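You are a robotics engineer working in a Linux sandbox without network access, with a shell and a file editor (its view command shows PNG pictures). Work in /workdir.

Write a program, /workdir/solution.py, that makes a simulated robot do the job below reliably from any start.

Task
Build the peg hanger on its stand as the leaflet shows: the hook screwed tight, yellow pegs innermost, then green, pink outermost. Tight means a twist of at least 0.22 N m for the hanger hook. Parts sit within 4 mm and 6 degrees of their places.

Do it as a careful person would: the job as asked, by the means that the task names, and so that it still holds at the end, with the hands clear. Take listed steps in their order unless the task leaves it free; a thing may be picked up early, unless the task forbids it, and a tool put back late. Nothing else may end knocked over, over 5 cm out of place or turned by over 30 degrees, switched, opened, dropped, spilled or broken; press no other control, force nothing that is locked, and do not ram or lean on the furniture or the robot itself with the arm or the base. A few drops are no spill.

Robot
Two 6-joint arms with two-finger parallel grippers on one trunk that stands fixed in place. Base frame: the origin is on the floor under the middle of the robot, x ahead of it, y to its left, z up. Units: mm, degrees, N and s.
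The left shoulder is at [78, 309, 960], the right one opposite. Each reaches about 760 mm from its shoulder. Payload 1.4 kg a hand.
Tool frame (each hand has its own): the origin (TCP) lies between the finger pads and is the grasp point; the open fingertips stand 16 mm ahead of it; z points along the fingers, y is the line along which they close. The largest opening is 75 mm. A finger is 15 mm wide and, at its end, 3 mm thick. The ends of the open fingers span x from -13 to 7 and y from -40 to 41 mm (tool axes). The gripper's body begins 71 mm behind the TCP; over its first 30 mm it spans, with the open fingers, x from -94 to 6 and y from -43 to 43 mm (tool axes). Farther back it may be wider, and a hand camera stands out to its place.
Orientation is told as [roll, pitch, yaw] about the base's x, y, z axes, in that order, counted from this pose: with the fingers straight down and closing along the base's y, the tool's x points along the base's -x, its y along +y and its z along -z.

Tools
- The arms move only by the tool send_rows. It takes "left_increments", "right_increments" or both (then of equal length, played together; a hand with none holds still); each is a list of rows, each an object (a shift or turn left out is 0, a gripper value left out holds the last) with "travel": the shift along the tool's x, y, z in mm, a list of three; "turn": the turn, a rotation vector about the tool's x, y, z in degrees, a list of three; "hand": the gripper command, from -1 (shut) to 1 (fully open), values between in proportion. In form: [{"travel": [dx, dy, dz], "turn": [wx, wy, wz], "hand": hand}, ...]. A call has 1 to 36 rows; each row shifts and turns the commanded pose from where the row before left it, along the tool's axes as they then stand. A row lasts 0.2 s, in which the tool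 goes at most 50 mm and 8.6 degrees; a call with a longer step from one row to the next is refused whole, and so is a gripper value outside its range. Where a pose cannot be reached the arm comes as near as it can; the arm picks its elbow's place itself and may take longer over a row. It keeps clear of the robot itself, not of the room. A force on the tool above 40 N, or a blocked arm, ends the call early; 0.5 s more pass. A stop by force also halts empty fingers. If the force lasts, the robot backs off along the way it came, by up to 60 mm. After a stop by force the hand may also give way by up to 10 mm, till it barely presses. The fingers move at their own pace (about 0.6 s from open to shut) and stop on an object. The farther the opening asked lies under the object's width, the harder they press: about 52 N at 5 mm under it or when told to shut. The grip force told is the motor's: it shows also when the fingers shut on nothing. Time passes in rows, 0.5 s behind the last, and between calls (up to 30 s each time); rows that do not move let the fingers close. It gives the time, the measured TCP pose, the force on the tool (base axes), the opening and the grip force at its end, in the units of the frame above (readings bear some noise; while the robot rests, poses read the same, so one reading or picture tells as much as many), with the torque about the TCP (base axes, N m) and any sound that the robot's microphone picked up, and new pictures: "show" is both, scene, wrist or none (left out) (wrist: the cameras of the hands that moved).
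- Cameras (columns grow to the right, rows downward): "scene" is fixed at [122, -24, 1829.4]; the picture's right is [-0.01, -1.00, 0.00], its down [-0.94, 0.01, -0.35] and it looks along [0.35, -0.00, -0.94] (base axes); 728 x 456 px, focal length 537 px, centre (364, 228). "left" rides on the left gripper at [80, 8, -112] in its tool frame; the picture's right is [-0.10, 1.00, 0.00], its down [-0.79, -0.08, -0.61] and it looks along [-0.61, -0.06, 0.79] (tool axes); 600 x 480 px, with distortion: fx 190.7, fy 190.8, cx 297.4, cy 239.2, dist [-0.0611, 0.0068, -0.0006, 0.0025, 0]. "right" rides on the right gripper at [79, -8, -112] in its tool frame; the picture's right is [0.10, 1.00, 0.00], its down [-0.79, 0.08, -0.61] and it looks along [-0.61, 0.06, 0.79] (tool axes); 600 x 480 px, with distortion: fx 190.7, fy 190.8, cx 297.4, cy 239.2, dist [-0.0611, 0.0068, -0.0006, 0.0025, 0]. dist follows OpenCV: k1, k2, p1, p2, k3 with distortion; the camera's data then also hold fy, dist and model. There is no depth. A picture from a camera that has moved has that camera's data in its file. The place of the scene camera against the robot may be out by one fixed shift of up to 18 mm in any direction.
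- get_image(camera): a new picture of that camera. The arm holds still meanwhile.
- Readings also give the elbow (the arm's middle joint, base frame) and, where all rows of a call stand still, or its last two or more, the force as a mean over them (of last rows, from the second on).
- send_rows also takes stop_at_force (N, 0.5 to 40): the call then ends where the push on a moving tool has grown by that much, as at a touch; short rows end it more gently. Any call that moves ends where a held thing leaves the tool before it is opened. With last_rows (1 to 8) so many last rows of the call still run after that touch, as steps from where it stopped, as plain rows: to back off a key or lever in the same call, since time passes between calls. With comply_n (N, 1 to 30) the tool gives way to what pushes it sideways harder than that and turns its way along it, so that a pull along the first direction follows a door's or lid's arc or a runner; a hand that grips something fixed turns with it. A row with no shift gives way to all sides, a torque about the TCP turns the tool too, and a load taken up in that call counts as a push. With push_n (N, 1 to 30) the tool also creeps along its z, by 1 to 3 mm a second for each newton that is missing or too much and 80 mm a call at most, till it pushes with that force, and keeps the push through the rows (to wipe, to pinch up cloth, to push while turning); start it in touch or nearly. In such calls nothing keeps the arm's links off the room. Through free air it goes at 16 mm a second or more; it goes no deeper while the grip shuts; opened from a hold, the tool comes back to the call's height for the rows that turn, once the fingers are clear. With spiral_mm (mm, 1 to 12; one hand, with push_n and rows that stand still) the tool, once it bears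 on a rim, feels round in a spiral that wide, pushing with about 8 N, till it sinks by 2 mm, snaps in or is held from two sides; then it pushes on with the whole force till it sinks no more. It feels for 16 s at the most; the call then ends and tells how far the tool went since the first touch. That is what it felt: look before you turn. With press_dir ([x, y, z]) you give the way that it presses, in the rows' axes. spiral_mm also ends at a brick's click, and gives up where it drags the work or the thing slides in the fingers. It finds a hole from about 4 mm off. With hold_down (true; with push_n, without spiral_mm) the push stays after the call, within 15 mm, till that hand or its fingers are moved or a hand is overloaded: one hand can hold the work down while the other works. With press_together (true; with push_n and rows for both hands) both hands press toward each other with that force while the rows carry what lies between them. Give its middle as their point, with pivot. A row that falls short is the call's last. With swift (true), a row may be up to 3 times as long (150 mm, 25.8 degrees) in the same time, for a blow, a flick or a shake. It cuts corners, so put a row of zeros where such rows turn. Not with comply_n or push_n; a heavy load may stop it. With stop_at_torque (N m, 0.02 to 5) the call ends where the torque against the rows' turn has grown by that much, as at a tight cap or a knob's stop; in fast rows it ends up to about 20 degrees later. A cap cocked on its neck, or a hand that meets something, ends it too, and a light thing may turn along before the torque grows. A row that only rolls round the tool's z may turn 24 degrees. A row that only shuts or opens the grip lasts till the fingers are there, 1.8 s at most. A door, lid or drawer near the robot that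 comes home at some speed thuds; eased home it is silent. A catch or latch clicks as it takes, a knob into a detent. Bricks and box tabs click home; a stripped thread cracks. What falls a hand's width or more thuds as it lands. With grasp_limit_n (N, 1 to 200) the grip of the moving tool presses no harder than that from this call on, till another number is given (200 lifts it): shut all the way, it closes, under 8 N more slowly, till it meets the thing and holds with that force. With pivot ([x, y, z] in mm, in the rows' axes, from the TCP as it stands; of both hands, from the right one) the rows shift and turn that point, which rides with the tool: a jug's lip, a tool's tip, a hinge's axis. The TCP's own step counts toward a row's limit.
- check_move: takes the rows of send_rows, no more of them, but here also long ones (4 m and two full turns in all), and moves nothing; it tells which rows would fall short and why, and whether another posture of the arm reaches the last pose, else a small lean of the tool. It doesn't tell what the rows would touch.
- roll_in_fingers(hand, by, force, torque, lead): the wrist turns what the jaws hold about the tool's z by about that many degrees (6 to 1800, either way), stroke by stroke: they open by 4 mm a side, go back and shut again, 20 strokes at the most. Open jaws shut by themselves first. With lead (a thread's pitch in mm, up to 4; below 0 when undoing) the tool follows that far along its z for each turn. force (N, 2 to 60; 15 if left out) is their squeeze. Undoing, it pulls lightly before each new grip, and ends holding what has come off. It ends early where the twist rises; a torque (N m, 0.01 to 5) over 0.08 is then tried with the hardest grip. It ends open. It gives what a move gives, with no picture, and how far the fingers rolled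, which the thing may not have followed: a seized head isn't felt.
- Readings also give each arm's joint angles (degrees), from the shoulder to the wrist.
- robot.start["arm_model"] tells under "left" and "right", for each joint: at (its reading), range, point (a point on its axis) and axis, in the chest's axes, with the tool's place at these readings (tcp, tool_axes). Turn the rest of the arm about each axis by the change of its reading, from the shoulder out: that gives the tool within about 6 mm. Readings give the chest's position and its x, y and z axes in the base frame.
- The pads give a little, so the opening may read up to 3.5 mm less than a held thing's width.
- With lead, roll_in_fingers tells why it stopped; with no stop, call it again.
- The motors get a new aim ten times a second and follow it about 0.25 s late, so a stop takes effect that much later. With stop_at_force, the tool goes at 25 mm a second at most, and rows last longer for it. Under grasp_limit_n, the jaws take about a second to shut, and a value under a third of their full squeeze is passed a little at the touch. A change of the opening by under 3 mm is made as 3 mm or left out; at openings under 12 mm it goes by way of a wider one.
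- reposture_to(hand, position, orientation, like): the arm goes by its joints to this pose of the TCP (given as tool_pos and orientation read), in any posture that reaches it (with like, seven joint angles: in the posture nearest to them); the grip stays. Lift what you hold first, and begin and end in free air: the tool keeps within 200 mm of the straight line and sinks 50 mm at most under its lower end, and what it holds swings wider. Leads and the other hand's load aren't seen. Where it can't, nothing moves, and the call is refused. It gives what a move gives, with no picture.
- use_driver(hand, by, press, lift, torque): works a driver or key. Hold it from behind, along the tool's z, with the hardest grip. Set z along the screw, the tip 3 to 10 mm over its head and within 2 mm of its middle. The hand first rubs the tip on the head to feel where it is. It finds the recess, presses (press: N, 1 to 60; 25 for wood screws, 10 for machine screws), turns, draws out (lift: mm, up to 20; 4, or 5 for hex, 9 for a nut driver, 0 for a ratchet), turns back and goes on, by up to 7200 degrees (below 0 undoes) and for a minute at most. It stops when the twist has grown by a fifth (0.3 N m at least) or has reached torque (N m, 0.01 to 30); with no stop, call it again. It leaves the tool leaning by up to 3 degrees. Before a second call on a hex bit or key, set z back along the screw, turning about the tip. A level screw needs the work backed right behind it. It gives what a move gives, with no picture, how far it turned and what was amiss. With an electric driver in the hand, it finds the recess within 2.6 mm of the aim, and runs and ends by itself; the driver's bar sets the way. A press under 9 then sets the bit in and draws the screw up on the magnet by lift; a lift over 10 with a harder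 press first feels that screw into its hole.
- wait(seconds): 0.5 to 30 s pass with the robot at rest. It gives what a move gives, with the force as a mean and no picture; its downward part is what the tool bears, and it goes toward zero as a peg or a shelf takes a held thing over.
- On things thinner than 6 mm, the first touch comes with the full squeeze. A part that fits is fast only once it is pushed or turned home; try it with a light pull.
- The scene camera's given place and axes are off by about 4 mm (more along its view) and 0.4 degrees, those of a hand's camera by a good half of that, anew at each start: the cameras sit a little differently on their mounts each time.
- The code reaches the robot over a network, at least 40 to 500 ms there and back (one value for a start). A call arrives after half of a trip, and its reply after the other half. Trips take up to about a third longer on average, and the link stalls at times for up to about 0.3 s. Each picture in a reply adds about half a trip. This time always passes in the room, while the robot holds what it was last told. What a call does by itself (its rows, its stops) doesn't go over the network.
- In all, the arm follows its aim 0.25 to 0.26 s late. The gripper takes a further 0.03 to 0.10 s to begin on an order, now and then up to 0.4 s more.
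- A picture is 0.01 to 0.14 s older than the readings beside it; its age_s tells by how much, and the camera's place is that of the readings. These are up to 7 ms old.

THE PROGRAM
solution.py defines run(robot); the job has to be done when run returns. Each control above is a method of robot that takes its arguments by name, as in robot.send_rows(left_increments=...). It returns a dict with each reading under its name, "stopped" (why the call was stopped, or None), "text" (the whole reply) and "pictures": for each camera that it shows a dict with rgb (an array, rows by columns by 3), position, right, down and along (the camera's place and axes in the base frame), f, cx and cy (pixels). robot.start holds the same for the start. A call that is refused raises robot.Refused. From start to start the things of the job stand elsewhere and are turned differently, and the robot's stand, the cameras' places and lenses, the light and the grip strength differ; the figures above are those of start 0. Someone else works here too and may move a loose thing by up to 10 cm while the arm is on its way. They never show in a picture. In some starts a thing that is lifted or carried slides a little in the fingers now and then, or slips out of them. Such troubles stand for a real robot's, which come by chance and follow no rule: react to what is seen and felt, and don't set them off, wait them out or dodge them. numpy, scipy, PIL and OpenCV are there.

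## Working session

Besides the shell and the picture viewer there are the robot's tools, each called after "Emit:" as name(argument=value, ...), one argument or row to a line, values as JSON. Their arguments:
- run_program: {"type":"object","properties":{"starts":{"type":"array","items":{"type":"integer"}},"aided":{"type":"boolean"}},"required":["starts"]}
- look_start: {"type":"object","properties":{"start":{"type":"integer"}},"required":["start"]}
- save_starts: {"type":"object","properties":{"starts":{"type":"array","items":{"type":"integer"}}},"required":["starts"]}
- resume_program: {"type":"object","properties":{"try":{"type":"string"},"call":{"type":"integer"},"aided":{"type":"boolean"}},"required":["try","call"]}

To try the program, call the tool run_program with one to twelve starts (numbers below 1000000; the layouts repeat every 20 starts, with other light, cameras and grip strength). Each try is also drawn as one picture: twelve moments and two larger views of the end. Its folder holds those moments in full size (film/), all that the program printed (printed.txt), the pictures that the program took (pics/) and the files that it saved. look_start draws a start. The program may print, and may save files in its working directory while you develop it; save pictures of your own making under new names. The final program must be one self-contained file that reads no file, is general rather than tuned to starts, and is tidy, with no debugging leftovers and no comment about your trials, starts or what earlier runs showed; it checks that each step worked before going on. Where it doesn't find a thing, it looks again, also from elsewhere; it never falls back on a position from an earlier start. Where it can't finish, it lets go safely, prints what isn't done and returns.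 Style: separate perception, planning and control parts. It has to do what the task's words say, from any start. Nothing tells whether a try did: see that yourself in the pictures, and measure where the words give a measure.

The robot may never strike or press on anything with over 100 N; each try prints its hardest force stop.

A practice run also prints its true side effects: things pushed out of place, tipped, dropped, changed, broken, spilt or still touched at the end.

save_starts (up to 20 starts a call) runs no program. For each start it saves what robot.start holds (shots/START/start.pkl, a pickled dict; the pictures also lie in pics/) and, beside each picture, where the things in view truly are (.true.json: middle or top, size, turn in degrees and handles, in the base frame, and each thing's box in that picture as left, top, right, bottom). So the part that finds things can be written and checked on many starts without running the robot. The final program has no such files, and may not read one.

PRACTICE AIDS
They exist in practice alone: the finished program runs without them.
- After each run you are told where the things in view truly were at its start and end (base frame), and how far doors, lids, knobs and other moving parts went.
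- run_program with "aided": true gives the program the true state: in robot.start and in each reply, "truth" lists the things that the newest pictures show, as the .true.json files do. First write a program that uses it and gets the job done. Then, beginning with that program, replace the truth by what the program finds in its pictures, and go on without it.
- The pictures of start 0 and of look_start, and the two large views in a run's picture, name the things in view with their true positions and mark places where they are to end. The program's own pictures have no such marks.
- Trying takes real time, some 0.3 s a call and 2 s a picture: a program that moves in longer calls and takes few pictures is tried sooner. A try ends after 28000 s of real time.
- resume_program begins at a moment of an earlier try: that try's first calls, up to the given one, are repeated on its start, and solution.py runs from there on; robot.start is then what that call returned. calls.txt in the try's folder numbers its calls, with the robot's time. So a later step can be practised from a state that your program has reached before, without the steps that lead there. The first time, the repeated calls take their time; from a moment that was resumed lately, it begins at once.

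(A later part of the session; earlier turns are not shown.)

```bash
cd /workdir; cp -r src src_041; wc -l src/*; ls runs | tail -30; cat runs/041_start2038/log.txt | cut -c1-220 | tail -120
```

```text
   317 src/a_geometry.py
   133 src/b_parts.py
   380 src/c_perception.py
   421 src/d_world.py
   394 src/e_planning.py
   180 src/f_control.py
   623 src/g_job.py
  2448 total
032_start112
032_start113
032_start114
032_start116
033_start115
033_start117
033_start118
033_start119
033_start120
033_start121
033_start122
033_start123
033_start124
033_start125
033_start126
033_start127
039_start118
040_start118
041_start118
041_start122
041_start2000
041_start2003
041_start2017
041_start2038
041_start2040
041_start2059
041_start2069
041_start2079
041_start2087
041_start2096
[1868] DUMP d0505_put_the_hook_on_the_hub_11 call 505 real 1461 cpu 512
[1868] FIND ['white hook']
[1878]   miss left [-0.19 -0.65  0.62  0.22 -0.03  0.1 ] [ 0.17 -0.21  0.76] [-55.   5.  95.  80.  90.   0.]
   see #216 | hook 0.12/1.0/33 0.9 X0 | hook 0.11/1.0/38 1.9 X2 | hook 0.13/1.0/40 2.8 X4 | hook 0.14/1.0/36 1.1 X2 | hook 0.11/1.0/33 0.9 X1 | hook 0.11/1.0/37 0.9 X0 | hook 0.10/1.0/40 1.3 X2 | hook 0.11/1.0/38 1.2 X2
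[1878] FOUND white hook [653.48 101.92 766.7 ] [ 0.04  0.95 -0.3 ] 25.63 
   see #217 | hook 0.12/1.0/33 1.2 X1 | hook 0.14/1.0/38 2.5 X6 | hook 0.15/1.0/40 2.4 X5 | hook 0.13/1.0/36 1.2 X2 | hook 0.12/1.0/33 0.8 X1 | hook 0.11/1.0/37 0.8 X1 | hook 0.10/1.0/40 1.2 X3 | hook 0.11/1.0/38 0.7 X1
[1892]   miss right [-2.93  1.73  0.93  0.17  0.39 -0.06] [-1.52  0.59  1.29] [ 14.55 -15.65 126.1   31.75 100.05   8.89]
   see #218 | stand 0.95/0.6/73 0.4 X0 | leaflet 0.94/0.7/138 0.5 X3 | rack 0.84/0.9/308 0.6 X0 | hub 0.55/0.6/43 0.4 X1 | arm 0.92/0.9/181 0.5 X0 | arm 0.86/1.0/134 0.1 X0 | arm 0.83/0.7/87 0.2 X1 | arm 0.52/0.9/62 0.2 
[1900]   miss right [-1.26  1.38  1.3   0.18  0.17 -0.13] [-1.58  0.6   1.29] [ -9.21  12.62 102.37  44.49  66.2  -58.62]
   see #219 | stand 0.90/0.5/41 1.4 X1 | leaflet 0.98/0.6/144 1.1 X0 | rack 0.75/0.9/422 0.2 X0 | hub - | arm 0.60/0.3/27 0.3 X0 | arm 0.81/0.4/42 0.4 X3 | arm 0.74/0.8/79 0.3 X1 | peg 0.78/0.4/59 0.2 X1 | peg 0.79/0.3/2
[1900] FOUND white hook [861.78 473.86 762.36] [-0.05  0.9  -0.44] -149.33 
[1907]   miss right [-3.47  2.17  2.75  0.33  0.16 -0.1 ] [-1.45  0.7   1.26] [ 35.69   2.76 123.72  11.45 104.67  13.3 ]
   see #220 | stand 0.95/0.7/92 0.5 X0 | leaflet 0.94/0.5/122 0.6 X3 | rack 0.84/0.6/328 0.5 X0 | hub 0.68/0.4/31 0.2 X1 | arm 0.96/0.8/149 0.5 X2 | arm 0.76/0.9/150 0.8 X2 | arm 0.70/0.9/107 0.4 X2 | arm - | peg 0.73/0.
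[1915]   miss right [-1.31  1.07  2.07 -0.17  0.25 -0.1 ] [-1.05  0.51  1.95] [-55.   5.  95.  80.  90.   0.]
[1921]   miss left [-0.24 -0.84  0.75 -0.13 -0.05  0.16] [ 0.25 -0.69  0.32] [ 10.69  -7.74 121.03  35.68  96.47   6.8 ]
   see #221 | stand 0.94/0.6/71 1.1 X0 | leaflet 0.96/0.7/130 0.8 X1 | hub 0.49/0.6/36 0.3 X0 | arm 0.82/1.0/130 0.1 X0 | arm 0.96/0.9/171 0.4 X1 | arm 0.57/0.9/62 0.1 X0 | arm 0.85/0.7/80 0.2 X0
[1926]   miss left [-0.59 -0.3   0.31 -0.2   0.08  0.12] [ 0.28 -0.45  0.44] [ -9.09  21.96  91.14  54.6   65.32 -57.76]
   see #222 | stand 0.93/0.6/41 0.7 X0 | leaflet 0.93/0.5/80 1.2 X1 | hub - | hook 0.00/1.0/107 35.4 X19 | arm 0.89/0.4/41 0.5 X2 | arm 0.67/0.3/25 0.1 X1 | arm 0.55/0.6/30 0.3 X0 | arm 0.79/0.8/82 0.2 X0
[1934]   miss left [-0.64 -0.62  0.54 -0.07  0.08  0.06] [-0.13 -0.64  0.46] [ 31.2    7.86 119.33  17.11 100.5   10.8 ]
   see #223 | stand 0.93/0.7/89 0.4 X0 | leaflet 0.89/0.3/77 0.7 X3 | rack 0.72/0.8/219 0.7 X0 | hub 0.50/0.5/35 0.3 X0 | arm 0.83/0.9/154 0.7 X1 | arm 0.95/0.8/141 0.1 X1 | arm - | arm 0.76/0.9/106 0.1 X1 | peg - | peg 
[1934] SETBACK no way to bring the white hook to its place
[1934] DUMP d0521_put_the_hook_on_the_hub_12 call 521 real 1500 cpu 534
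[1934] FIND ['white hook']
[1944]   miss left [-0.69  0.45  0.82  0.28  0.05  0.2 ] [ 0.04 -0.31  0.62] [-55.   5.  95.  80.  90.   0.]
   see #224 | hook 0.14/1.0/33 2.3 X4 | hook 0.12/1.0/38 1.5 X1 | hook 0.16/1.0/40 2.5 X3 | hook 0.15/1.0/36 1.6 X2 | hook 0.13/1.0/33 2.9 X5 | hook 0.12/1.0/37 0.7 X0 | hook 0.10/1.0/40 1.5 X3 | hook 0.13/1.0/38 1.0 X0
[1944] FOUND white hook [655.88 100.09 766.01] [-0.99 -0.01 -0.16] 128.99 
   see #225 | hook 0.13/1.0/33 1.0 X1 | hook 0.13/1.0/38 2.2 X5 | hook 0.16/1.0/40 2.2 X5 | hook 0.15/1.0/36 2.5 X5 | hook 0.12/1.0/33 1.2 X1 | hook 0.11/1.0/37 0.8 X1 | hook 0.11/1.0/40 1.7 X4 | hook 0.11/1.0/38 1.5 X2
[1958]   miss right [-2.45  1.82  1.67  0.02  0.47  0.17] [-1.91  0.98  1.25] [ 14.53 -15.65 126.09  31.75 100.06   8.91]
   see #226 | stand 0.94/0.6/73 1.3 X1 | leaflet 0.95/0.7/137 0.9 X4 | rack 0.86/0.9/307 1.0 X1 | hub 0.63/0.6/42 0.3 X1 | arm 0.93/0.9/184 0.8 X1 | arm 0.82/1.0/134 0.2 X0 | arm 0.83/0.7/88 0.2 X1 | arm 0.51/0.9/64 0.2 
[1965]   miss right [-1.03 -0.25  2.04 -0.05  0.02 -0.1 ] [-1.69  0.99  1.36] [ -9.18  12.62 102.39  44.46  66.21 -58.57]
   see #227 | stand 0.90/0.5/41 0.8 X0 | leaflet 0.98/0.6/146 1.1 X0 | rack 0.75/0.9/424 0.3 X0 | hub - | arm 0.62/0.4/27 0.2 X0 | arm 0.80/0.4/43 0.4 X3 | arm 0.71/0.8/80 0.3 X1 | arm 0.55/0.6/27 0.5 X1 | peg 0.82/0.4/5
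[1973]   miss right [-2.06  1.97  2.97  0.37  0.07  0.09] [-1.93  1.09  1.57] [ 35.73   2.78 123.71  11.45 104.69  13.35]
   see #228 | stand 0.94/0.7/93 1.1 X0 | leaflet 0.91/0.5/120 0.7 X4 | rack 0.83/0.6/333 0.4 X0 | hub 0.74/0.4/31 0.4 X1 | arm 0.95/0.8/147 0.5 X2 | arm 0.76/0.9/147 0.7 X2 | arm 0.73/0.9/104 0.4 X1 | arm - | peg - | peg
[1983]   miss right [-3.01  1.17  2.47 -0.07  0.44 -0.  ] [-0.99  0.6   1.73] [-55.   5.  95.  80.  90.   0.]
[1989]   miss left [-0.59 -0.98  1.   -0.05 -0.15 -0.28] [ 0.01 -0.68  0.45] [ 10.67  -7.76 121.03  35.7   96.46   6.78]
   see #229 | stand 0.93/0.6/72 1.0 X0 | leaflet 0.97/0.7/131 0.6 X1 | hub 0.47/0.6/37 0.5 X1 | arm 0.84/1.0/131 0.3 X1 | arm 0.96/0.9/174 0.5 X1 | arm 0.60/0.9/62 0.1 X0 | arm 0.86/0.7/81 0.2 X1 | hook 0.18/1.0/89 5.5 X
[1997]   miss left [ 0.3   0.67  0.7  -0.2  -0.23  0.31] [-0.07 -0.56  0.52] [ -9.07  21.96  91.13  54.64  65.31 -57.79]
   see #230 | stand 0.90/0.6/42 0.7 X0 | leaflet 0.89/0.5/79 0.6 X1 | hub - | arm 0.86/0.3/39 0.2 X2 | arm 0.65/0.3/23 0.2 X1 | arm 0.55/0.7/31 0.3 X0 | arm 0.84/0.8/82 0.2 X0
[2005]   miss left [-0.13 -1.18  1.84 -0.45 -0.08 -0.03] [-0.27 -0.6   0.47] [ 31.2    7.84 119.37  17.11 100.48  10.76]
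   see #231 | stand 0.90/0.7/91 0.8 X0 | leaflet 0.93/0.3/70 0.8 X1 | rack 0.71/0.8/213 0.8 X0 | hub 0.51/0.4/30 0.2 X1 | arm 0.87/0.9/150 0.6 X1 | arm 0.94/0.8/141 0.1 X1 | arm - | arm 0.74/0.9/107 0.2 X0 | peg - | peg 
[2005] SETBACK no way to bring the white hook to its place
[2005] DUMP d0537_put_the_hook_on_the_hub_13 call 537 real 1543 cpu 560
[2005] FIND ['white hook']
[2015]   miss left [-0.49 -0.65  1.02  0.22 -0.03  0.1 ] [-0.17 -0.05  0.6 ] [-55.   5.  95.  80.  90.   0.]
   see #232 | hook 0.12/1.0/33 0.8 X0 | hook 0.13/1.0/38 4.1 X7 | hook 0.15/1.0/40 2.1 X3 | hook 0.15/1.0/36 2.0 X3 | hook 0.12/1.0/33 1.0 X1 | hook 0.11/1.0/37 0.6 X2 | hook 0.10/1.0/40 1.0 X1 | hook 0.11/1.0/38 0.6 X1
[2024]   miss right [-3.49  3.    1.37  0.16  0.17  0.2 ] [-0.59  0.24  0.64] [ -0.6   21.59  96.18  18.56  85.05 -11.36]
   see #233 | stand 0.89/0.6/137 1.8 X1 | leaflet 0.99/0.9/252 0.6 X2 | rack 1.00/0.4/200 0.7 X1 | hub 0.78/0.5/71 0.6 X0 | arm - | arm 0.73/0.1/36 0.2 X3 | arm 0.87/0.9/199 0.7 X1 | arm 0.73/0.8/109 0.3 X1 | peg 0.85/0.
[2032]   miss right [-3.4   2.51  0.61  0.1   0.47  0.01] [-0.64  0.47  0.47] [17.23 37.59 48.97 69.37 90.49 -5.63]
   see #234 | stand 0.86/0.4/59 1.2 X1 | leaflet 0.91/0.3/70 0.9 X1 | rack 0.99/0.4/195 0.2 X1 | hub 0.59/0.6/54 0.1 X0 | arm 0.85/0.9/206 0.2 X1 | arm 0.89/1.0/258 0.5 X2 | arm 0.81/0.9/154 0.5 X2 | arm 0.68/0.9/101 0.3
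[2040]   miss right [-4.48  2.04  1.87  0.26  0.62  0.01] [-0.71  0.51  0.6 ] [38.12 40.65 43.   77.21 89.3  -9.61]
   see #235 | stand 0.84/0.5/60 0.5 X3 | leaflet 0.91/0.7/187 1.3 X2 | rack 0.94/0.3/158 0.9 X1 | hub 0.61/0.6/53 0.4 X1 | arm 0.85/0.9/159 0.5 X2 | arm 0.82/1.0/249 0.5 X6 | arm 0.78/0.9/167 0.8 X2 | arm 0.68/0.9/102 0.
[2050]   miss right [-4.5   1.29  2.5  -0.01  0.16 -0.15] [-0.48  0.22  0.48] [-16.45   4.67 113.08  28.66  96.33   4.13]
   see #236 | leaflet 0.99/0.5/204 1.9 X1 | rack 0.91/0.8/410 0.6 X2 | arm 0.84/0.3/66 0.6 X2 | peg 0.84/0.6/73 0.6 X1 | peg 0.76/0.5/88 0.2 X2 | peg 0.90/0.2/27 0.4 X1 | peg 0.88/0.2/23 0.4 X1 | peg 0.75/0.6/85 0.2 X1 |
[2058]   miss right [-2.91  0.47  4.07 -0.31  0.27  0.2 ] [-1.2   0.57  1.43] [-55.   5.  95.  80.  90.   0.]
[2065]   miss left [-0.53 -1.05  1.99 -0.22 -0.28 -0.07] [ 0.03 -0.05  0.22] [ -0.98  30.49  84.09  29.45  83.24 -10.43]
   see #237 | stand 0.89/0.6/142 1.2 X1 | leaflet 0.87/0.6/142 0.3 X0 | hub 0.74/0.5/70 0.8 X0 | arm 0.91/0.2/49 0.2 X0 | arm - | arm 0.80/0.8/100 0.2 X0 | arm 0.90/0.9/189 0.3 X0 | hook 0.20/0.9/161 3.6 X33 | hook 0.17/
[2073]   miss left [-1.09 -0.47  2.03  0.06 -0.2   0.06] [-0.07 -0.23  0.36] [15.48 41.35 44.69 72.44 88.47 -6.25]
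   see #238 | stand 0.90/0.5/65 0.2 X1 | leaflet 0.83/0.5/127 1.6 X5 | hub 0.59/0.6/55 0.5 X0 | arm 0.91/1.0/271 0.6 X0 | arm 0.89/0.9/204 0.3 X1 | arm 0.69/0.9/98 0.4 X1 | arm 0.83/0.9/154 0.6 X1 | peg - | peg - | peg -
[2081]   miss left [ 0.23 -1.38  1.43 -0.13 -0.34 -0.14] [-0.13 -0.24  0.38] [ 35.02  40.24  45.32  77.99  86.91 -11.57]
   see #239 | stand 0.85/0.5/63 1.4 X1 | leaflet 0.96/0.7/234 1.2 X3 | rack 0.90/0.7/140 0.2 X1 | hub 0.65/0.6/53 0.2 X0 | arm 0.84/1.0/256 0.4 X2 | arm 0.88/0.9/158 0.3 X2 | arm 0.72/0.9/99 0.3 X1 | arm 0.82/0.9/172 0.7
[2090]   miss left [-0.81 -0.26  1.68 -0.05 -0.06  0.  ] [ 0.01 -0.06  0.21] [-15.59  13.98 103.32  36.55  95.33   5.88]
   see #240 | leaflet 0.81/0.6/178 3.5 X3 | arm 0.91/0.3/72 0.7 X1
[2099]   miss left [-0.29  0.15  1.32  0.22 -0.03  0.1 ] [-0.2  -0.18  0.54] [-55.   5.  95.  80.  90.   0.]
[2104]   miss right [-3.66  2.63  2.57  0.15  0.25  0.12] [-0.89  0.5   0.62] [ 14.59 -15.61 126.1   31.79 100.1    8.94]
   see #241 | stand 0.94/0.6/73 1.1 X0 | leaflet 0.94/0.7/138 0.5 X3 | rack 0.85/0.9/309 0.6 X0 | hub 0.62/0.6/40 0.4 X1 | arm 0.94/0.9/183 0.5 X0 | arm 0.84/1.0/134 0.1 X0 | arm 0.84/0.7/87 0.3 X1 | arm 0.54/0.9/64 0.3 
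[2112]   miss right [-2.36  2.1   1.29  0.32  0.41  0.29] [-1.83  0.92  1.28] [ -9.2   12.62 102.39  44.48  66.22 -58.58]
   see #242 | stand 0.91/0.5/41 1.3 X1 | leaflet 0.98/0.6/145 0.8 X1 | rack 0.72/1.0/420 0.2 X0 | hub - | arm 0.59/0.4/31 0.2 X1 | arm 0.79/0.4/47 0.4 X3 | arm 0.75/0.8/78 0.3 X1 | peg 0.76/0.4/59 0.1 X0 | peg 0.78/0.3/2
[2120]   miss right [-5.12  1.9   3.08  0.33  0.39  0.15] [-1.11  0.71  0.85] [ 35.71   2.78 123.7   11.49 104.69  13.34]
   see #243 | stand 0.94/0.7/95 0.3 X0 | leaflet 0.96/0.5/122 0.6 X4 | rack 0.88/0.6/327 0.7 X0 | hub 0.75/0.4/31 0.2 X0 | arm 0.97/0.8/152 0.6 X2 | arm 0.74/0.9/150 0.6 X1 | arm 0.74/0.9/108 0.4 X1 | arm - | peg 0.79/0.
[2130]   miss right [-2.31  0.27  2.57 -0.29  0.41 -0.  ] [-1.53  0.47  2.  ] [-55.   5.  95.  80.  90.   0.]
[2136]   miss left [-2.36 -0.37  0.59  0.13  0.15 -0.12] [-0.09 -0.27  0.36] [ 10.69  -7.74 121.01  35.7   96.45   6.77]
   see #244 | stand 0.96/0.6/72 0.6 X0 | leaflet 0.97/0.7/131 0.6 X1 | hub 0.58/0.6/37 0.5 X1 | arm 0.84/1.0/132 0.2 X0 | arm 0.96/0.9/176 0.4 X1 | arm 0.57/0.9/63 0.2 X0 | arm 0.86/0.7/83 0.3 X1 | hook 0.18/1.0/90 6.9 X
[2144]   miss left [ 0.34  0.6   1.59 -0.18 -0.11  0.23] [-0.56 -0.24  0.64] [ -9.05  21.98  91.11  54.64  65.31 -57.8 ]
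   see #245 | stand 0.93/0.6/43 0.7 X0 | leaflet 0.90/0.5/79 0.8 X1 | hub - | arm 0.84/0.3/39 0.3 X2 | arm 0.54/0.3/23 0.1 X0 | arm 0.58/0.7/32 0.3 X0 | arm 0.86/0.8/82 0.2 X1
[2151]   miss left [ 1.46 -1.87  2.95 -0.43 -0.51  0.06] [-0.23 -0.33  0.43] [ 31.22   7.85 119.35  17.11 100.47  10.76]
   see #246 | stand 0.93/0.7/89 0.2 X0 | leaflet 0.93/0.3/58 0.7 X1 | rack 0.69/0.8/212 0.8 X0 | hub 0.57/0.4/32 0.2 X0 | arm 0.85/0.9/149 0.4 X1 | arm 0.95/0.8/136 0.1 X1 | arm - | arm 0.76/0.9/104 0.2 X1 | peg - | peg 
[2151] SETBACK the white hook is nowhere to be seen
[2151] DUMP d0570_put_the_hook_on_the_hub_14 call 570 real 1628 cpu 609
[2151] FIND ['white hook']
[2161]   miss left [ 0.01  0.55  1.62  0.33 -0.23  0.1 ] [-0.2  -0.06  0.69] [-55.   5.  95.  80.  90.   0.]
   see #247 | hook 0.13/1.0/33 1.4 X3 | hook 0.14/1.0/38 3.4 X6 | hook 0.14/1.0/40 2.9 X4 | hook 0.16/1.0/36 1.7 X3 | hook 0.12/1.0/33 1.6 X2 | hook 0.12/1.0/37 0.9 X1 | hook 0.10/1.0/40 1.6 X1 | hook 0.11/1.0/38 1.1 X2
[2161] FOUND white hook [653.17 103.19 767.17] [-0.99  0.01 -0.16] 120.88 
   see #248 | hook 0.13/1.0/33 1.1 X1 | hook 0.15/1.0/37 3.4 X7 | hook 0.16/1.0/40 2.1 X4 | hook 0.15/1.0/36 1.9 X4 | hook 0.12/1.0/33 1.0 X1 | hook 0.11/1.0/37 0.6 X1 | hook 0.11/1.0/40 1.3 X3 | hook 0.11/1.0/38 1.1 X2
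[2174]   miss right [-2.75  1.58  3.56  0.27  0.11  0.15] [-1.97  1.28  1.34] [ 14.57 -15.64 126.08  31.78 100.09   8.95]
   see #249 | stand 0.96/0.6/72 1.0 X0 | leaflet 0.95/0.6/134 0.5 X3 | rack 0.83/0.9/306 0.4 X0 | hub 0.66/0.6/42 0.4 X1 | arm 0.92/0.9/183 0.6 X0 | arm 0.81/1.0/134 0.1 X0 | arm 0.82/0.7/85 0.2 X1 | arm 0.55/0.9/63 0.2 
[2182]   miss right [-2.17  0.84  0.56  0.1   0.23 -0.06] [-2.12  1.35  1.6 ] [ -9.19  12.57 102.39  44.49  66.21 -58.56]
   see #250 | stand 0.91/0.6/42 1.1 X1 | leaflet 0.98/0.6/147 0.9 X0 | rack 0.76/0.9/420 0.2 X0 | hub - | arm 0.64/0.4/29 0.2 X0 | arm 0.80/0.4/45 0.3 X3 | arm 0.75/0.8/80 0.3 X1 | arm 0.53/0.5/25 0.3 X1 | peg 0.70/0.4/5
[2190]   miss right [-3.87  1.72  2.18  0.21  0.55  0.08] [-2.26  1.05  1.55] [ 35.73   2.77 123.69  11.5  104.7   13.36]
   see #251 | stand 0.93/0.7/94 0.5 X0 | leaflet 0.97/0.5/121 0.6 X3 | rack 0.84/0.6/329 0.6 X0 | hub 0.74/0.4/31 0.1 X0 | arm 0.95/0.8/151 0.5 X2 | arm 0.76/0.9/150 0.7 X2 | arm 0.70/0.9/106 0.3 X1 | arm - | peg 0.72/0.
[2200]   miss right [-4.11  1.77  3.27 -0.04  0.58 -0.  ] [-1.55  0.35  1.9 ] [-55.   5.  95.  80.  90.   0.]
[2206]   miss left [-0.01 -0.88  1.55 -0.07 -0.23 -0.13] [-0.61 -0.29  0.7 ] [ 10.69  -7.75 121.02  35.71  96.43   6.76]
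   see #252 | stand 0.95/0.6/71 0.5 X0 | leaflet 0.97/0.7/129 0.7 X1 | hub 0.52/0.6/37 0.4 X0 | arm 0.82/1.0/130 0.2 X0 | arm 0.96/0.9/171 0.3 X1 | arm 0.58/0.9/61 0.1 X0 | arm 0.89/0.6/80 0.3 X1 | hook 0.16/1.0/89 4.4 X
[2214]   miss left [-1.4   0.82  1.71  0.08 -0.11  0.15] [-0.3  -0.17  1.04] [ -9.07  21.98  91.11  54.64  65.29 -57.79]
   see #253 | stand 0.93/0.6/42 0.5 X0 | leaflet 0.89/0.5/79 0.9 X1 | hub - | arm 0.84/0.4/41 0.3 X1 | arm 0.58/0.3/25 0.3 X1 | arm 0.52/0.6/31 0.2 X0 | arm 0.83/0.8/82 0.3 X0
[2221]   miss left [-0.35 -0.92  1.98 -0.3  -0.35 -0.06] [ 0.25 -0.76  1.19] [ 31.21   7.84 119.36  17.11 100.47  10.77]
   see #254 | stand 0.92/0.7/89 0.1 X0 | leaflet 0.87/0.3/65 0.8 X2 | rack 0.72/0.8/212 0.9 X0 | hub 0.52/0.4/30 0.4 X1 | arm 0.82/0.9/152 0.6 X1 | arm 0.95/0.8/139 0.0 X1 | arm - | arm 0.75/0.9/107 0.2 X1 | peg - | peg 
[2221] SETBACK no way to bring the white hook to its place
[2221] DUMP d0586_put_the_hook_on_the_hub_15 call 586 real 1670 cpu 635
[2221] FIND ['white hook']
[2231]   miss left [-0.69  0.85  1.52  0.33 -0.23  0.1 ] [-0.12  0.12  0.86] [-55.   5.  95.  80.  90.   0.]
   see #255 | hook 0.13/1.0/33 1.1 X1 | hook 0.15/1.0/37 2.9 X7 | hook 0.16/1.0/40 2.2 X5 | hook 0.13/1.0/36 2.6 X6 | hook 0.11/1.0/33 1.1 X1 | hook 0.11/1.0/37 1.3 X1 | hook 0.10/1.0/40 2.0 X5 | hook 0.11/1.0/38 1.4 X2
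[2231] FOUND white hook [655.31 100.54 765.66] [ 0.01 -0.91 -0.4 ] -143.30 
   see #256 | hook 0.13/1.0/33 0.7 X1 | hook 0.14/1.0/37 3.1 X6 | hook 0.15/1.0/40 3.0 X5 | hook 0.14/1.0/36 2.7 X5 | hook 0.11/1.0/33 0.8 X1 | hook 0.11/1.0/37 0.8 X1 | hook 0.10/1.0/40 1.3 X3 | hook 0.11/1.0/38 0.9 X2
[2231] FOUND white hook [657.09  99.02 766.1 ] [ 0.06 -0.97 -0.24] -151.48 
[2244]   miss right [-2.47  2.07  2.16  0.19  0.21  0.17] [-2.25  1.32  1.87] [ 14.6  -15.66 126.08  31.8  100.11   8.99]
   see #257 | stand 0.94/0.6/73 0.8 X0 | leaflet 0.95/0.6/136 0.8 X3 | rack 0.86/0.9/307 1.0 X1 | hub 0.55/0.6/42 0.4 X1 | arm 0.91/0.9/182 0.7 X1 | arm 0.83/1.0/134 0.2 X0 | arm 0.86/0.7/86 0.2 X1 | arm 0.56/0.9/62 0.1 
[2250]   miss right [-2.01  1.02  2.5   0.18  0.2   0.12] [-2.21  1.33  1.47] [ -9.17  12.59 102.42  44.45  66.23 -58.53]
   see #258 | stand 0.90/0.5/41 0.8 X0 | leaflet 0.97/0.6/142 0.8 X0 | rack 0.73/0.9/420 0.4 X0 | hub - | arm 0.62/0.4/30 0.2 X0 | arm 0.81/0.4/44 0.4 X3 | arm 0.73/0.8/79 0.3 X1 | arm 0.57/0.5/25 0.4 X1 | peg 0.77/0.4/6
[2255]   miss right [-4.48  1.55  3.14  0.42  0.63  0.09] [-2.51  1.19  1.62] [ 35.76   2.78 123.71  11.48 104.72  13.39]
   see #259 | stand 0.93/0.7/94 0.5 X0 | leaflet 0.98/0.5/122 0.6 X3 | rack 0.84/0.6/327 0.7 X0 | hub 0.73/0.4/31 0.1 X0 | hook - | arm 0.97/0.8/151 0.5 X2 | arm 0.79/0.9/150 0.8 X2 | arm 0.75/0.9/107 0.3 X1 | arm - | pe
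[2263]   miss right [-2.81  0.67  3.77 -0.21  0.47 -0.1 ] [-2.07  0.7   2.04] [-55.   5.  95.  80.  90.   0.]
[2269]   miss left [-0.9  -1.22  0.45 -0.08 -0.33 -0.22] [-0.48 -0.37  1.11] [ 10.67  -7.75 121.03  35.7   96.43   6.77]
   see #260 | stand 0.95/0.6/71 0.2 X0 | leaflet 0.96/0.7/128 0.7 X1 | hub 0.54/0.6/37 0.4 X0 | hook 0.40/0.4/18 29.2 X6 | arm 0.84/1.0/132 0.2 X0 | arm 0.97/0.9/174 0.4 X1 | arm 0.60/0.9/63 0.1 X0 | arm 0.86/0.7/81 0.2 
[2274]   miss left [ 0.09  0.63  1.08  0.   -0.17  0.15] [-0.67 -0.15  1.17] [ -9.07  21.99  91.1   54.65  65.3  -57.79]
   see #261 | stand 0.93/0.6/43 0.7 X0 | leaflet 0.88/0.5/77 0.7 X1 | hub - | hook 0.63/0.6/23 11.9 X4 | arm 0.83/0.4/41 0.2 X1 | arm 0.64/0.3/24 0.3 X1 | arm 0.49/0.7/32 0.2 X0 | arm 0.81/0.8/82 0.1 X0
[2280]   miss left [-2.11 -0.33  1.34 -0.16 -0.18 -0.11] [-0.02 -0.74  1.28] [ 31.21   7.85 119.35  17.11 100.46  10.75]
   see #262 | stand 0.92/0.7/90 1.1 X0 | leaflet 0.90/0.3/71 0.7 X1 | rack 0.71/0.8/216 0.5 X0 | hub 0.63/0.4/31 0.4 X2 | hook 0.35/0.7/47 25.9 X20 | arm 0.84/0.9/153 0.5 X0 | arm 0.94/0.8/142 0.4 X1 | arm - | arm 0.73/0
[2280] SETBACK no way to bring the white hook to its place
[2290]   miss left [-0.79  0.25  1.22  0.27 -0.31  0.1 ] [-0.26  0.31  0.94] [-55.   5.  95.  80.  90.   0.]
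[2290] END
```

```bash
cd /workdir; cat runs/041_start2096/log.txt | cut -c1-220 | tail -120
```

```text
[866] FIND ['white hook']
[873]   miss left [-2.21 -1.24  0.38  0.22 -0.03  0.1 ] [-2.06 -1.37  2.  ] [-55.   5.  95.  80.  90.   0.]
   see #111
[873] FOUND white hook [673.02 401.93 740.  ] [-0.  0.  1.] -53.27 
[873] PLAN white hook left -1.41 44 [673.02 401.93 740.  ] [533.26  -0.96 875.03] True [ 0.7  -0.01 -0.71]
[881]   miss left [-1.19 -0.43  1.08  0.26 -0.12  0.08] [-0.7   0.02  3.74] [ -3.27  52.8   66.45  18.71 114.67  23.83]
   see #112 | hook 0.25/1.0/226 3.9 X3
[881] SETBACK the white hook is not where it was
[881] DUMP d0311_put_the_hook_on_the_hub_5 call 311 real 531 cpu 93
[888] FIND ['white hook']
[895]   miss left [ 0.39 -0.14  3.08  0.16 -0.12  0.2 ] [-2.41 -1.53  1.79] [-55.   5.  95.  80.  90.   0.]
   see #113
[895] FOUND white hook [673.07 401.89 739.99] [-0.  0.  1.] -53.88 
[895] PLAN white hook left -1.48 44 [673.07 401.89 739.99] [533.26  -0.95 875.03] True [ 0.74  0.19 -0.65]
[904]   miss left [-2.17 -0.4  -1.69  0.25 -0.06  0.06] [-0.95 -0.12  3.47] [ -2.49  49.6   75.77   7.63 116.78  21.97]
   see #114 | hook 0.26/1.0/232 4.6 X4
[904] SETBACK the white hook is not where it was
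[904] DUMP d0317_put_the_hook_on_the_hub_6 call 317 real 547 cpu 98
[911] FIND ['white hook']
[918]   miss left [-1.91 -0.54  1.98  0.36 -0.01  0.2 ] [-1.91 -1.33  2.43] [-55.   5.  95.  80.  90.   0.]
   see #115
[918] FOUND white hook [673.12 401.87 739.99] [-0.  0.  1.] -53.67 
[918] PLAN white hook left -1.60 44 [673.12 401.87 739.99] [533.26  -0.95 875.03] True [ 0.64 -0.01 -0.77]
[927]   miss left [-0.89  0.16 -1.06  0.25  0.2   0.2 ] [-1.45 -0.22  2.41] [ -4.24  57.06  55.69  29.67 111.72  24.44]
   see #116 | hook 0.27/1.0/221 4.7 X4
[927] SETBACK the white hook is not where it was
[927] DUMP d0323_put_the_hook_on_the_hub_7 call 323 real 563 cpu 103
[934] FIND ['white hook']
[941]   miss left [-1.11 -0.74  2.08  0.28  0.05  0.2 ] [-2.18 -1.29  2.64] [-55.   5.  95.  80.  90.   0.]
   see #117
[941] FOUND white hook [673.08 401.9  739.99] [-0.  0.  1.] -53.42 
[941] PLAN white hook left -1.72 44 [673.08 401.9  739.99] [533.26  -0.94 875.03] True [ 0.7  -0.01 -0.71]
[950]   miss left [ 1.32 -0.62  6.48  0.32 -0.57  0.  ] [-1.49 -0.14  1.73] [ -3.3   52.75  66.56  18.58 114.55  23.69]
   see #118 | hook 0.56/1.0/222 4.8 X4
[950] pick [ 18.74   7.96 -46.12   0.32  -0.49  -0.7 ] [-0.14 -1.4   0.08  0.06 -0.04 -0.38]
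[955]   miss left [-1.66 -0.72  0.44  0.14 -0.06  0.05] [-0.87 -0.3   3.38] [ -4.31  61.36  61.38  14.68 113.56  22.4 ]
   see #119 | hook 0.30/1.0/261 1.4 X2
[955] pick [-1.43 -0.51 -4.11  0.13 -0.07  0.  ] [-0.14 -1.4   0.08  0.06 -0.04 -0.38]
[955] SETBACK the white hook has moved
[955] DUMP d0331_put_the_hook_on_the_hub_8 call 331 real 578 cpu 105
[960] PLAN white hook left -1.79 44 [672.99 400.53 740.08] [533.31  -0.94 875.04] True [ 0.74  0.19 -0.65]
[963]   miss left [-1.93  0.02 -0.07  0.17 -0.34  0.16] [-1.25 -0.46  3.41] [ -2.16  49.61  75.9    7.59 116.96  22.14]
   see #120 | hook 0.47/1.0/228 0.8 X1
[963] FOUND white hook [771.72 463.16 743.15] [ 0.12 -0.99 -0.11] -51.15 
[963] SETBACK the white hook is not where it was
[963] DUMP d0335_put_the_hook_on_the_hub_9 call 335 real 590 cpu 109
[980]   miss left [-2.11 -1.44  1.78  0.34  0.13  0.1 ] [-1.71 -1.03  2.23] [-55.   5.  95.  80.  90.   0.]
   see #121
[980] FOUND white hook [672.83 401.26 740.  ] [-0.  0.  1.] -55.85 
[987]   miss right [-0.74  0.07  1.06 -0.24 -0.14 -0.03] [ 0.01 -0.04  0.07] [ 11.1  -13.05 124.98  32.22  96.23  13.47]
   see #122 | stand 0.97/0.6/73 0.5 X0 | leaflet 0.98/0.7/158 1.8 X2 | rack 0.90/0.9/310 0.9 X1 | hub 0.67/0.6/38 0.3 X0 | arm 0.88/0.6/81 0.2 X1 | arm 0.89/0.9/181 0.4 X0 | arm 0.62/0.9/63 0.8 X1 | arm 0.85/1.0/133 0.3 
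[993]   miss right [ 0.93 -0.09  1.2   0.01 -0.04 -0.11] [-0.16 -0.    0.26] [-10.49  16.49  97.84  48.35  63.94 -52.5 ]
   see #123 | stand 0.91/0.6/44 1.0 X0 | leaflet 0.97/0.5/97 1.9 X2 | rack 0.80/0.9/425 0.4 X1 | hub - | arm 0.82/0.8/83 0.2 X0 | arm 0.81/0.3/24 0.2 X0 | arm 0.67/0.7/33 0.6 X1 | arm 0.79/0.3/39 0.2 X0 | peg 0.83/0.4/57
[999]   miss right [-1.16 -0.06  1.79  0.16 -0.25  0.1 ] [-0.04 -0.08  0.79] [ 32.49   3.81 123.42  12.63 101.01  17.95]
   see #124 | stand 0.93/0.7/91 1.0 X1 | leaflet 0.95/0.5/117 0.9 X2 | rack 0.90/0.6/336 0.8 X1 | hub 0.71/0.5/35 0.3 X0 | arm 0.80/0.9/107 0.1 X0 | arm 0.95/0.8/145 0.3 X0 | arm - | arm 0.82/1.0/154 0.5 X1 | peg - | peg
[1006]   miss right [-0.88  0.9   0.87 -0.3  -0.09 -0.1 ] [-0.62 -0.48  0.37] [-55.   5.  95.  80.  90.   0.]
[1012]   miss left [-4.17 -1.11  3.69  0.4  -0.25  0.16] [-0. -0.  0.] [ 11.97 -12.7  124.48  32.12  98.15   8.73]
   see #125 | stand 0.93/0.6/73 1.0 X0 | leaflet 0.29/0.7/165 11.1 X29 | hub 0.36/0.5/37 0.5 X1 | hook 0.13/1.0/79 3.0 X4 | arm 0.44/0.9/63 0.3 X1 | arm 0.89/1.0/132 0.4 X0 | arm 0.83/0.7/82 0.4 X1 | arm 0.95/0.9/179 0.4
[1024]   miss left [-2.4  -1.39  1.3   0.21  0.13 -0.14] [-0.91 -0.24  0.83] [ -9.53  16.72  97.54  48.17  65.94 -57.17]
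   see #126 | stand 0.93/0.5/41 0.7 X0 | hub - | arm 0.67/0.6/29 0.5 X0 | arm 0.87/0.4/41 0.5 X2 | arm 0.87/0.8/80 0.6 X1 | arm 0.64/0.3/25 0.2 X0
[1034]   miss left [-1.35 -2.27  3.47 -0.05 -0.25  0.15] [-0.31 -0.09  0.28] [ 33.21   4.24 122.85  12.58 102.75  13.22]
   see #127 | stand 0.91/0.7/90 0.7 X0 | rack 0.77/0.8/217 1.1 X0 | hub 0.54/0.4/30 0.3 X1 | arm - | arm 0.83/0.9/149 0.3 X1 | arm 0.60/0.9/107 0.4 X0 | arm 0.96/0.8/142 0.5 X2 | peg 0.83/0.3/19 0.1 X0 | peg 0.73/0.7/51 
[1034] SETBACK no way to bring the white hook to its place
[1034] DUMP d0352_put_the_hook_on_the_hub_10 call 352 real 647 cpu 134
[1034] FIND ['white hook']
[1047]   miss left [-0.91 -0.14  3.98  0.52 -0.12  0.1 ] [-1.61 -1.01  1.85] [-55.   5.  95.  80.  90.   0.]
   see #128
[1047] FOUND white hook [672.72 401.01 739.99] [-0.  0.  1.] -54.59 
[1047] FOUND white leaflet [710.93 -32.36 747.75] [ 0.86 -0.01  0.51] -1.13 
[1047] PLAN white hook left -1.83 44 [672.72 401.01 739.99] [532.81  -1.29 875.08] True [ 0.64 -0.01 -0.77]
[1056]   miss left [-1.56 -1.38  1.92  0.4  -0.41  0.01] [-0.96 -0.25  1.8 ] [ -4.22  56.8   56.4   29.04 111.11  23.59]
   see #129 | hook 0.29/1.0/219 1.8 X1
[1056] SETBACK the white hook is not where it was
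[1056] DUMP d0356_put_the_hook_on_the_hub_11 call 356 real 663 cpu 140
[1064] FIND ['white hook']
[1071]   miss left [-2.41 -1.84  0.88  0.22 -0.03  0.1 ] [-1.63 -0.87  2.94] [-55.   5.  95.  80.  90.   0.]
   see #130
[1071] FOUND white hook [672.72 401.11 740.  ] [-0.  0.  1.] -55.47 
[1071] PLAN white hook left -1.72 44 [672.72 401.11 740.  ] [532.81  -1.28 875.08] True [ 0.7  -0.01 -0.71]
[1080]   miss left [-3.4   0.75  0.06  0.2   0.12  0.07] [-1.35 -0.71  2.16] [ -3.52  52.16  67.97  17.15 112.96  21.76]
   see #131 | hook 0.25/1.0/227 2.4 X2
[1080] SETBACK the white hook is not where it was
[1080] DUMP d0362_put_the_hook_on_the_hub_12 call 362 real 675 cpu 145
[1087] FIND ['white hook']
[1094]   miss left [-2.61 -1.14  1.08  0.34  0.13 -0.  ] [-2.14 -1.32  2.72] [-55.   5.  95.  80.  90.   0.]
   see #132
[1094] FOUND white hook [673.24 400.87 740.  ] [-0. -0.  1.] -59.27 
[1094] PLAN white hook left -2.28 44 [673.24 400.87 740.  ] [532.81  -1.28 875.09] True [ 0.74  0.19 -0.65]
[1102]   miss left [ 0.32 -2.76  3.18  0.17 -0.35 -0.06] [-2.23 -0.34  1.8 ] [ -3.46  48.31  78.73   4.26 112.09  17.08]
   see #133 | hook 0.28/1.0/224 2.0 X5
[1102] SETBACK the white hook is not where it was
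[1102] DUMP d0368_put_the_hook_on_the_hub_13 call 368 real 689 cpu 150
[1110] FIND ['white hook']
[1117]   miss left [-2.11 -1.24  1.58  0.38 -0.15  0.2 ] [-2.6  -1.46  2.62] [-55.   5.  95.  80.  90.   0.]
   see #134
[1117] FOUND white hook [672.7  400.96 739.99] [-0.  0.  1.] -53.41 
[1117] PLAN white hook left -1.57 44 [672.7  400.96 739.99] [532.81  -1.27 875.09] True [ 0.64 -0.01 -0.77]
[1126]   miss left [-0.91  0.86 -0.78  0.32 -0.1   0.21] [-1.77 -1.13  2.49] [ -4.03  57.25  55.48  29.91 111.91  24.77]
   see #135 | hook 0.23/1.0/217 2.6 X1
[1126] SETBACK the white hook is not where it was
[1126] DUMP d0374_put_the_hook_on_the_hub_14 call 374 real 703 cpu 156
[1133] FIND ['white hook']
[1140]   miss left [-1.81 -2.24  2.38  0.28  0.05 -0.  ] [-2.82 -1.6   2.68] [-55.   5.  95.  80.  90.   0.]
   see #136
[1140] FOUND white hook [672.67 400.99 739.99] [-0.  0.  1.] -53.75 
[1140] PLAN white hook left -1.72 44 [672.67 400.99 739.99] [532.81  -1.27 875.1 ] True [ 0.7  -0.01 -0.71]
[1149]   miss left [ 0.27 -0.4   4.16  0.3  -0.57 -0.01] [-1.76 -0.7   1.87] [ -3.18  52.73  66.79  18.39 114.33  23.44]
   see #137 | hook 0.46/1.0/225 1.5 X1
[1149] SETBACK the white hook is not where it was
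[1149] DUMP d0380_put_the_hook_on_the_hub_15 call 380 real 720 cpu 161
[1156] FIND ['white hook']
[1163]   miss left [-1.31 -1.24  2.68  0.44 -0.07 -0.  ] [-2.92 -2.01  2.96] [-55.   5.  95.  80.  90.   0.]
   see #138
[1163] FOUND white hook [672.67 401.04 740.  ] [-0.  0.  1.] -53.40 
[1163] PLAN white hook left -1.87 44 [672.67 401.04 740.  ] [532.81  -1.26 875.1 ] True [ 0.64 -0.01 -0.77]
[1172]   miss left [-0.53  0.62  5.72  0.5  -0.71  0.02] [-1.41 -0.71  2.8 ] [ -4.04  57.25  55.48  29.92 111.92  24.77]
   see #139 | hook 0.27/1.0/219 3.1 X2
[1172] SETBACK the white hook is not where it was
[1187]   miss left [ 0.39 -0.34  2.88  0.44 -0.07 -0.  ] [-2.85 -2.07  3.29] [-55.   5.  95.  80.  90.   0.]
[1187] END
```

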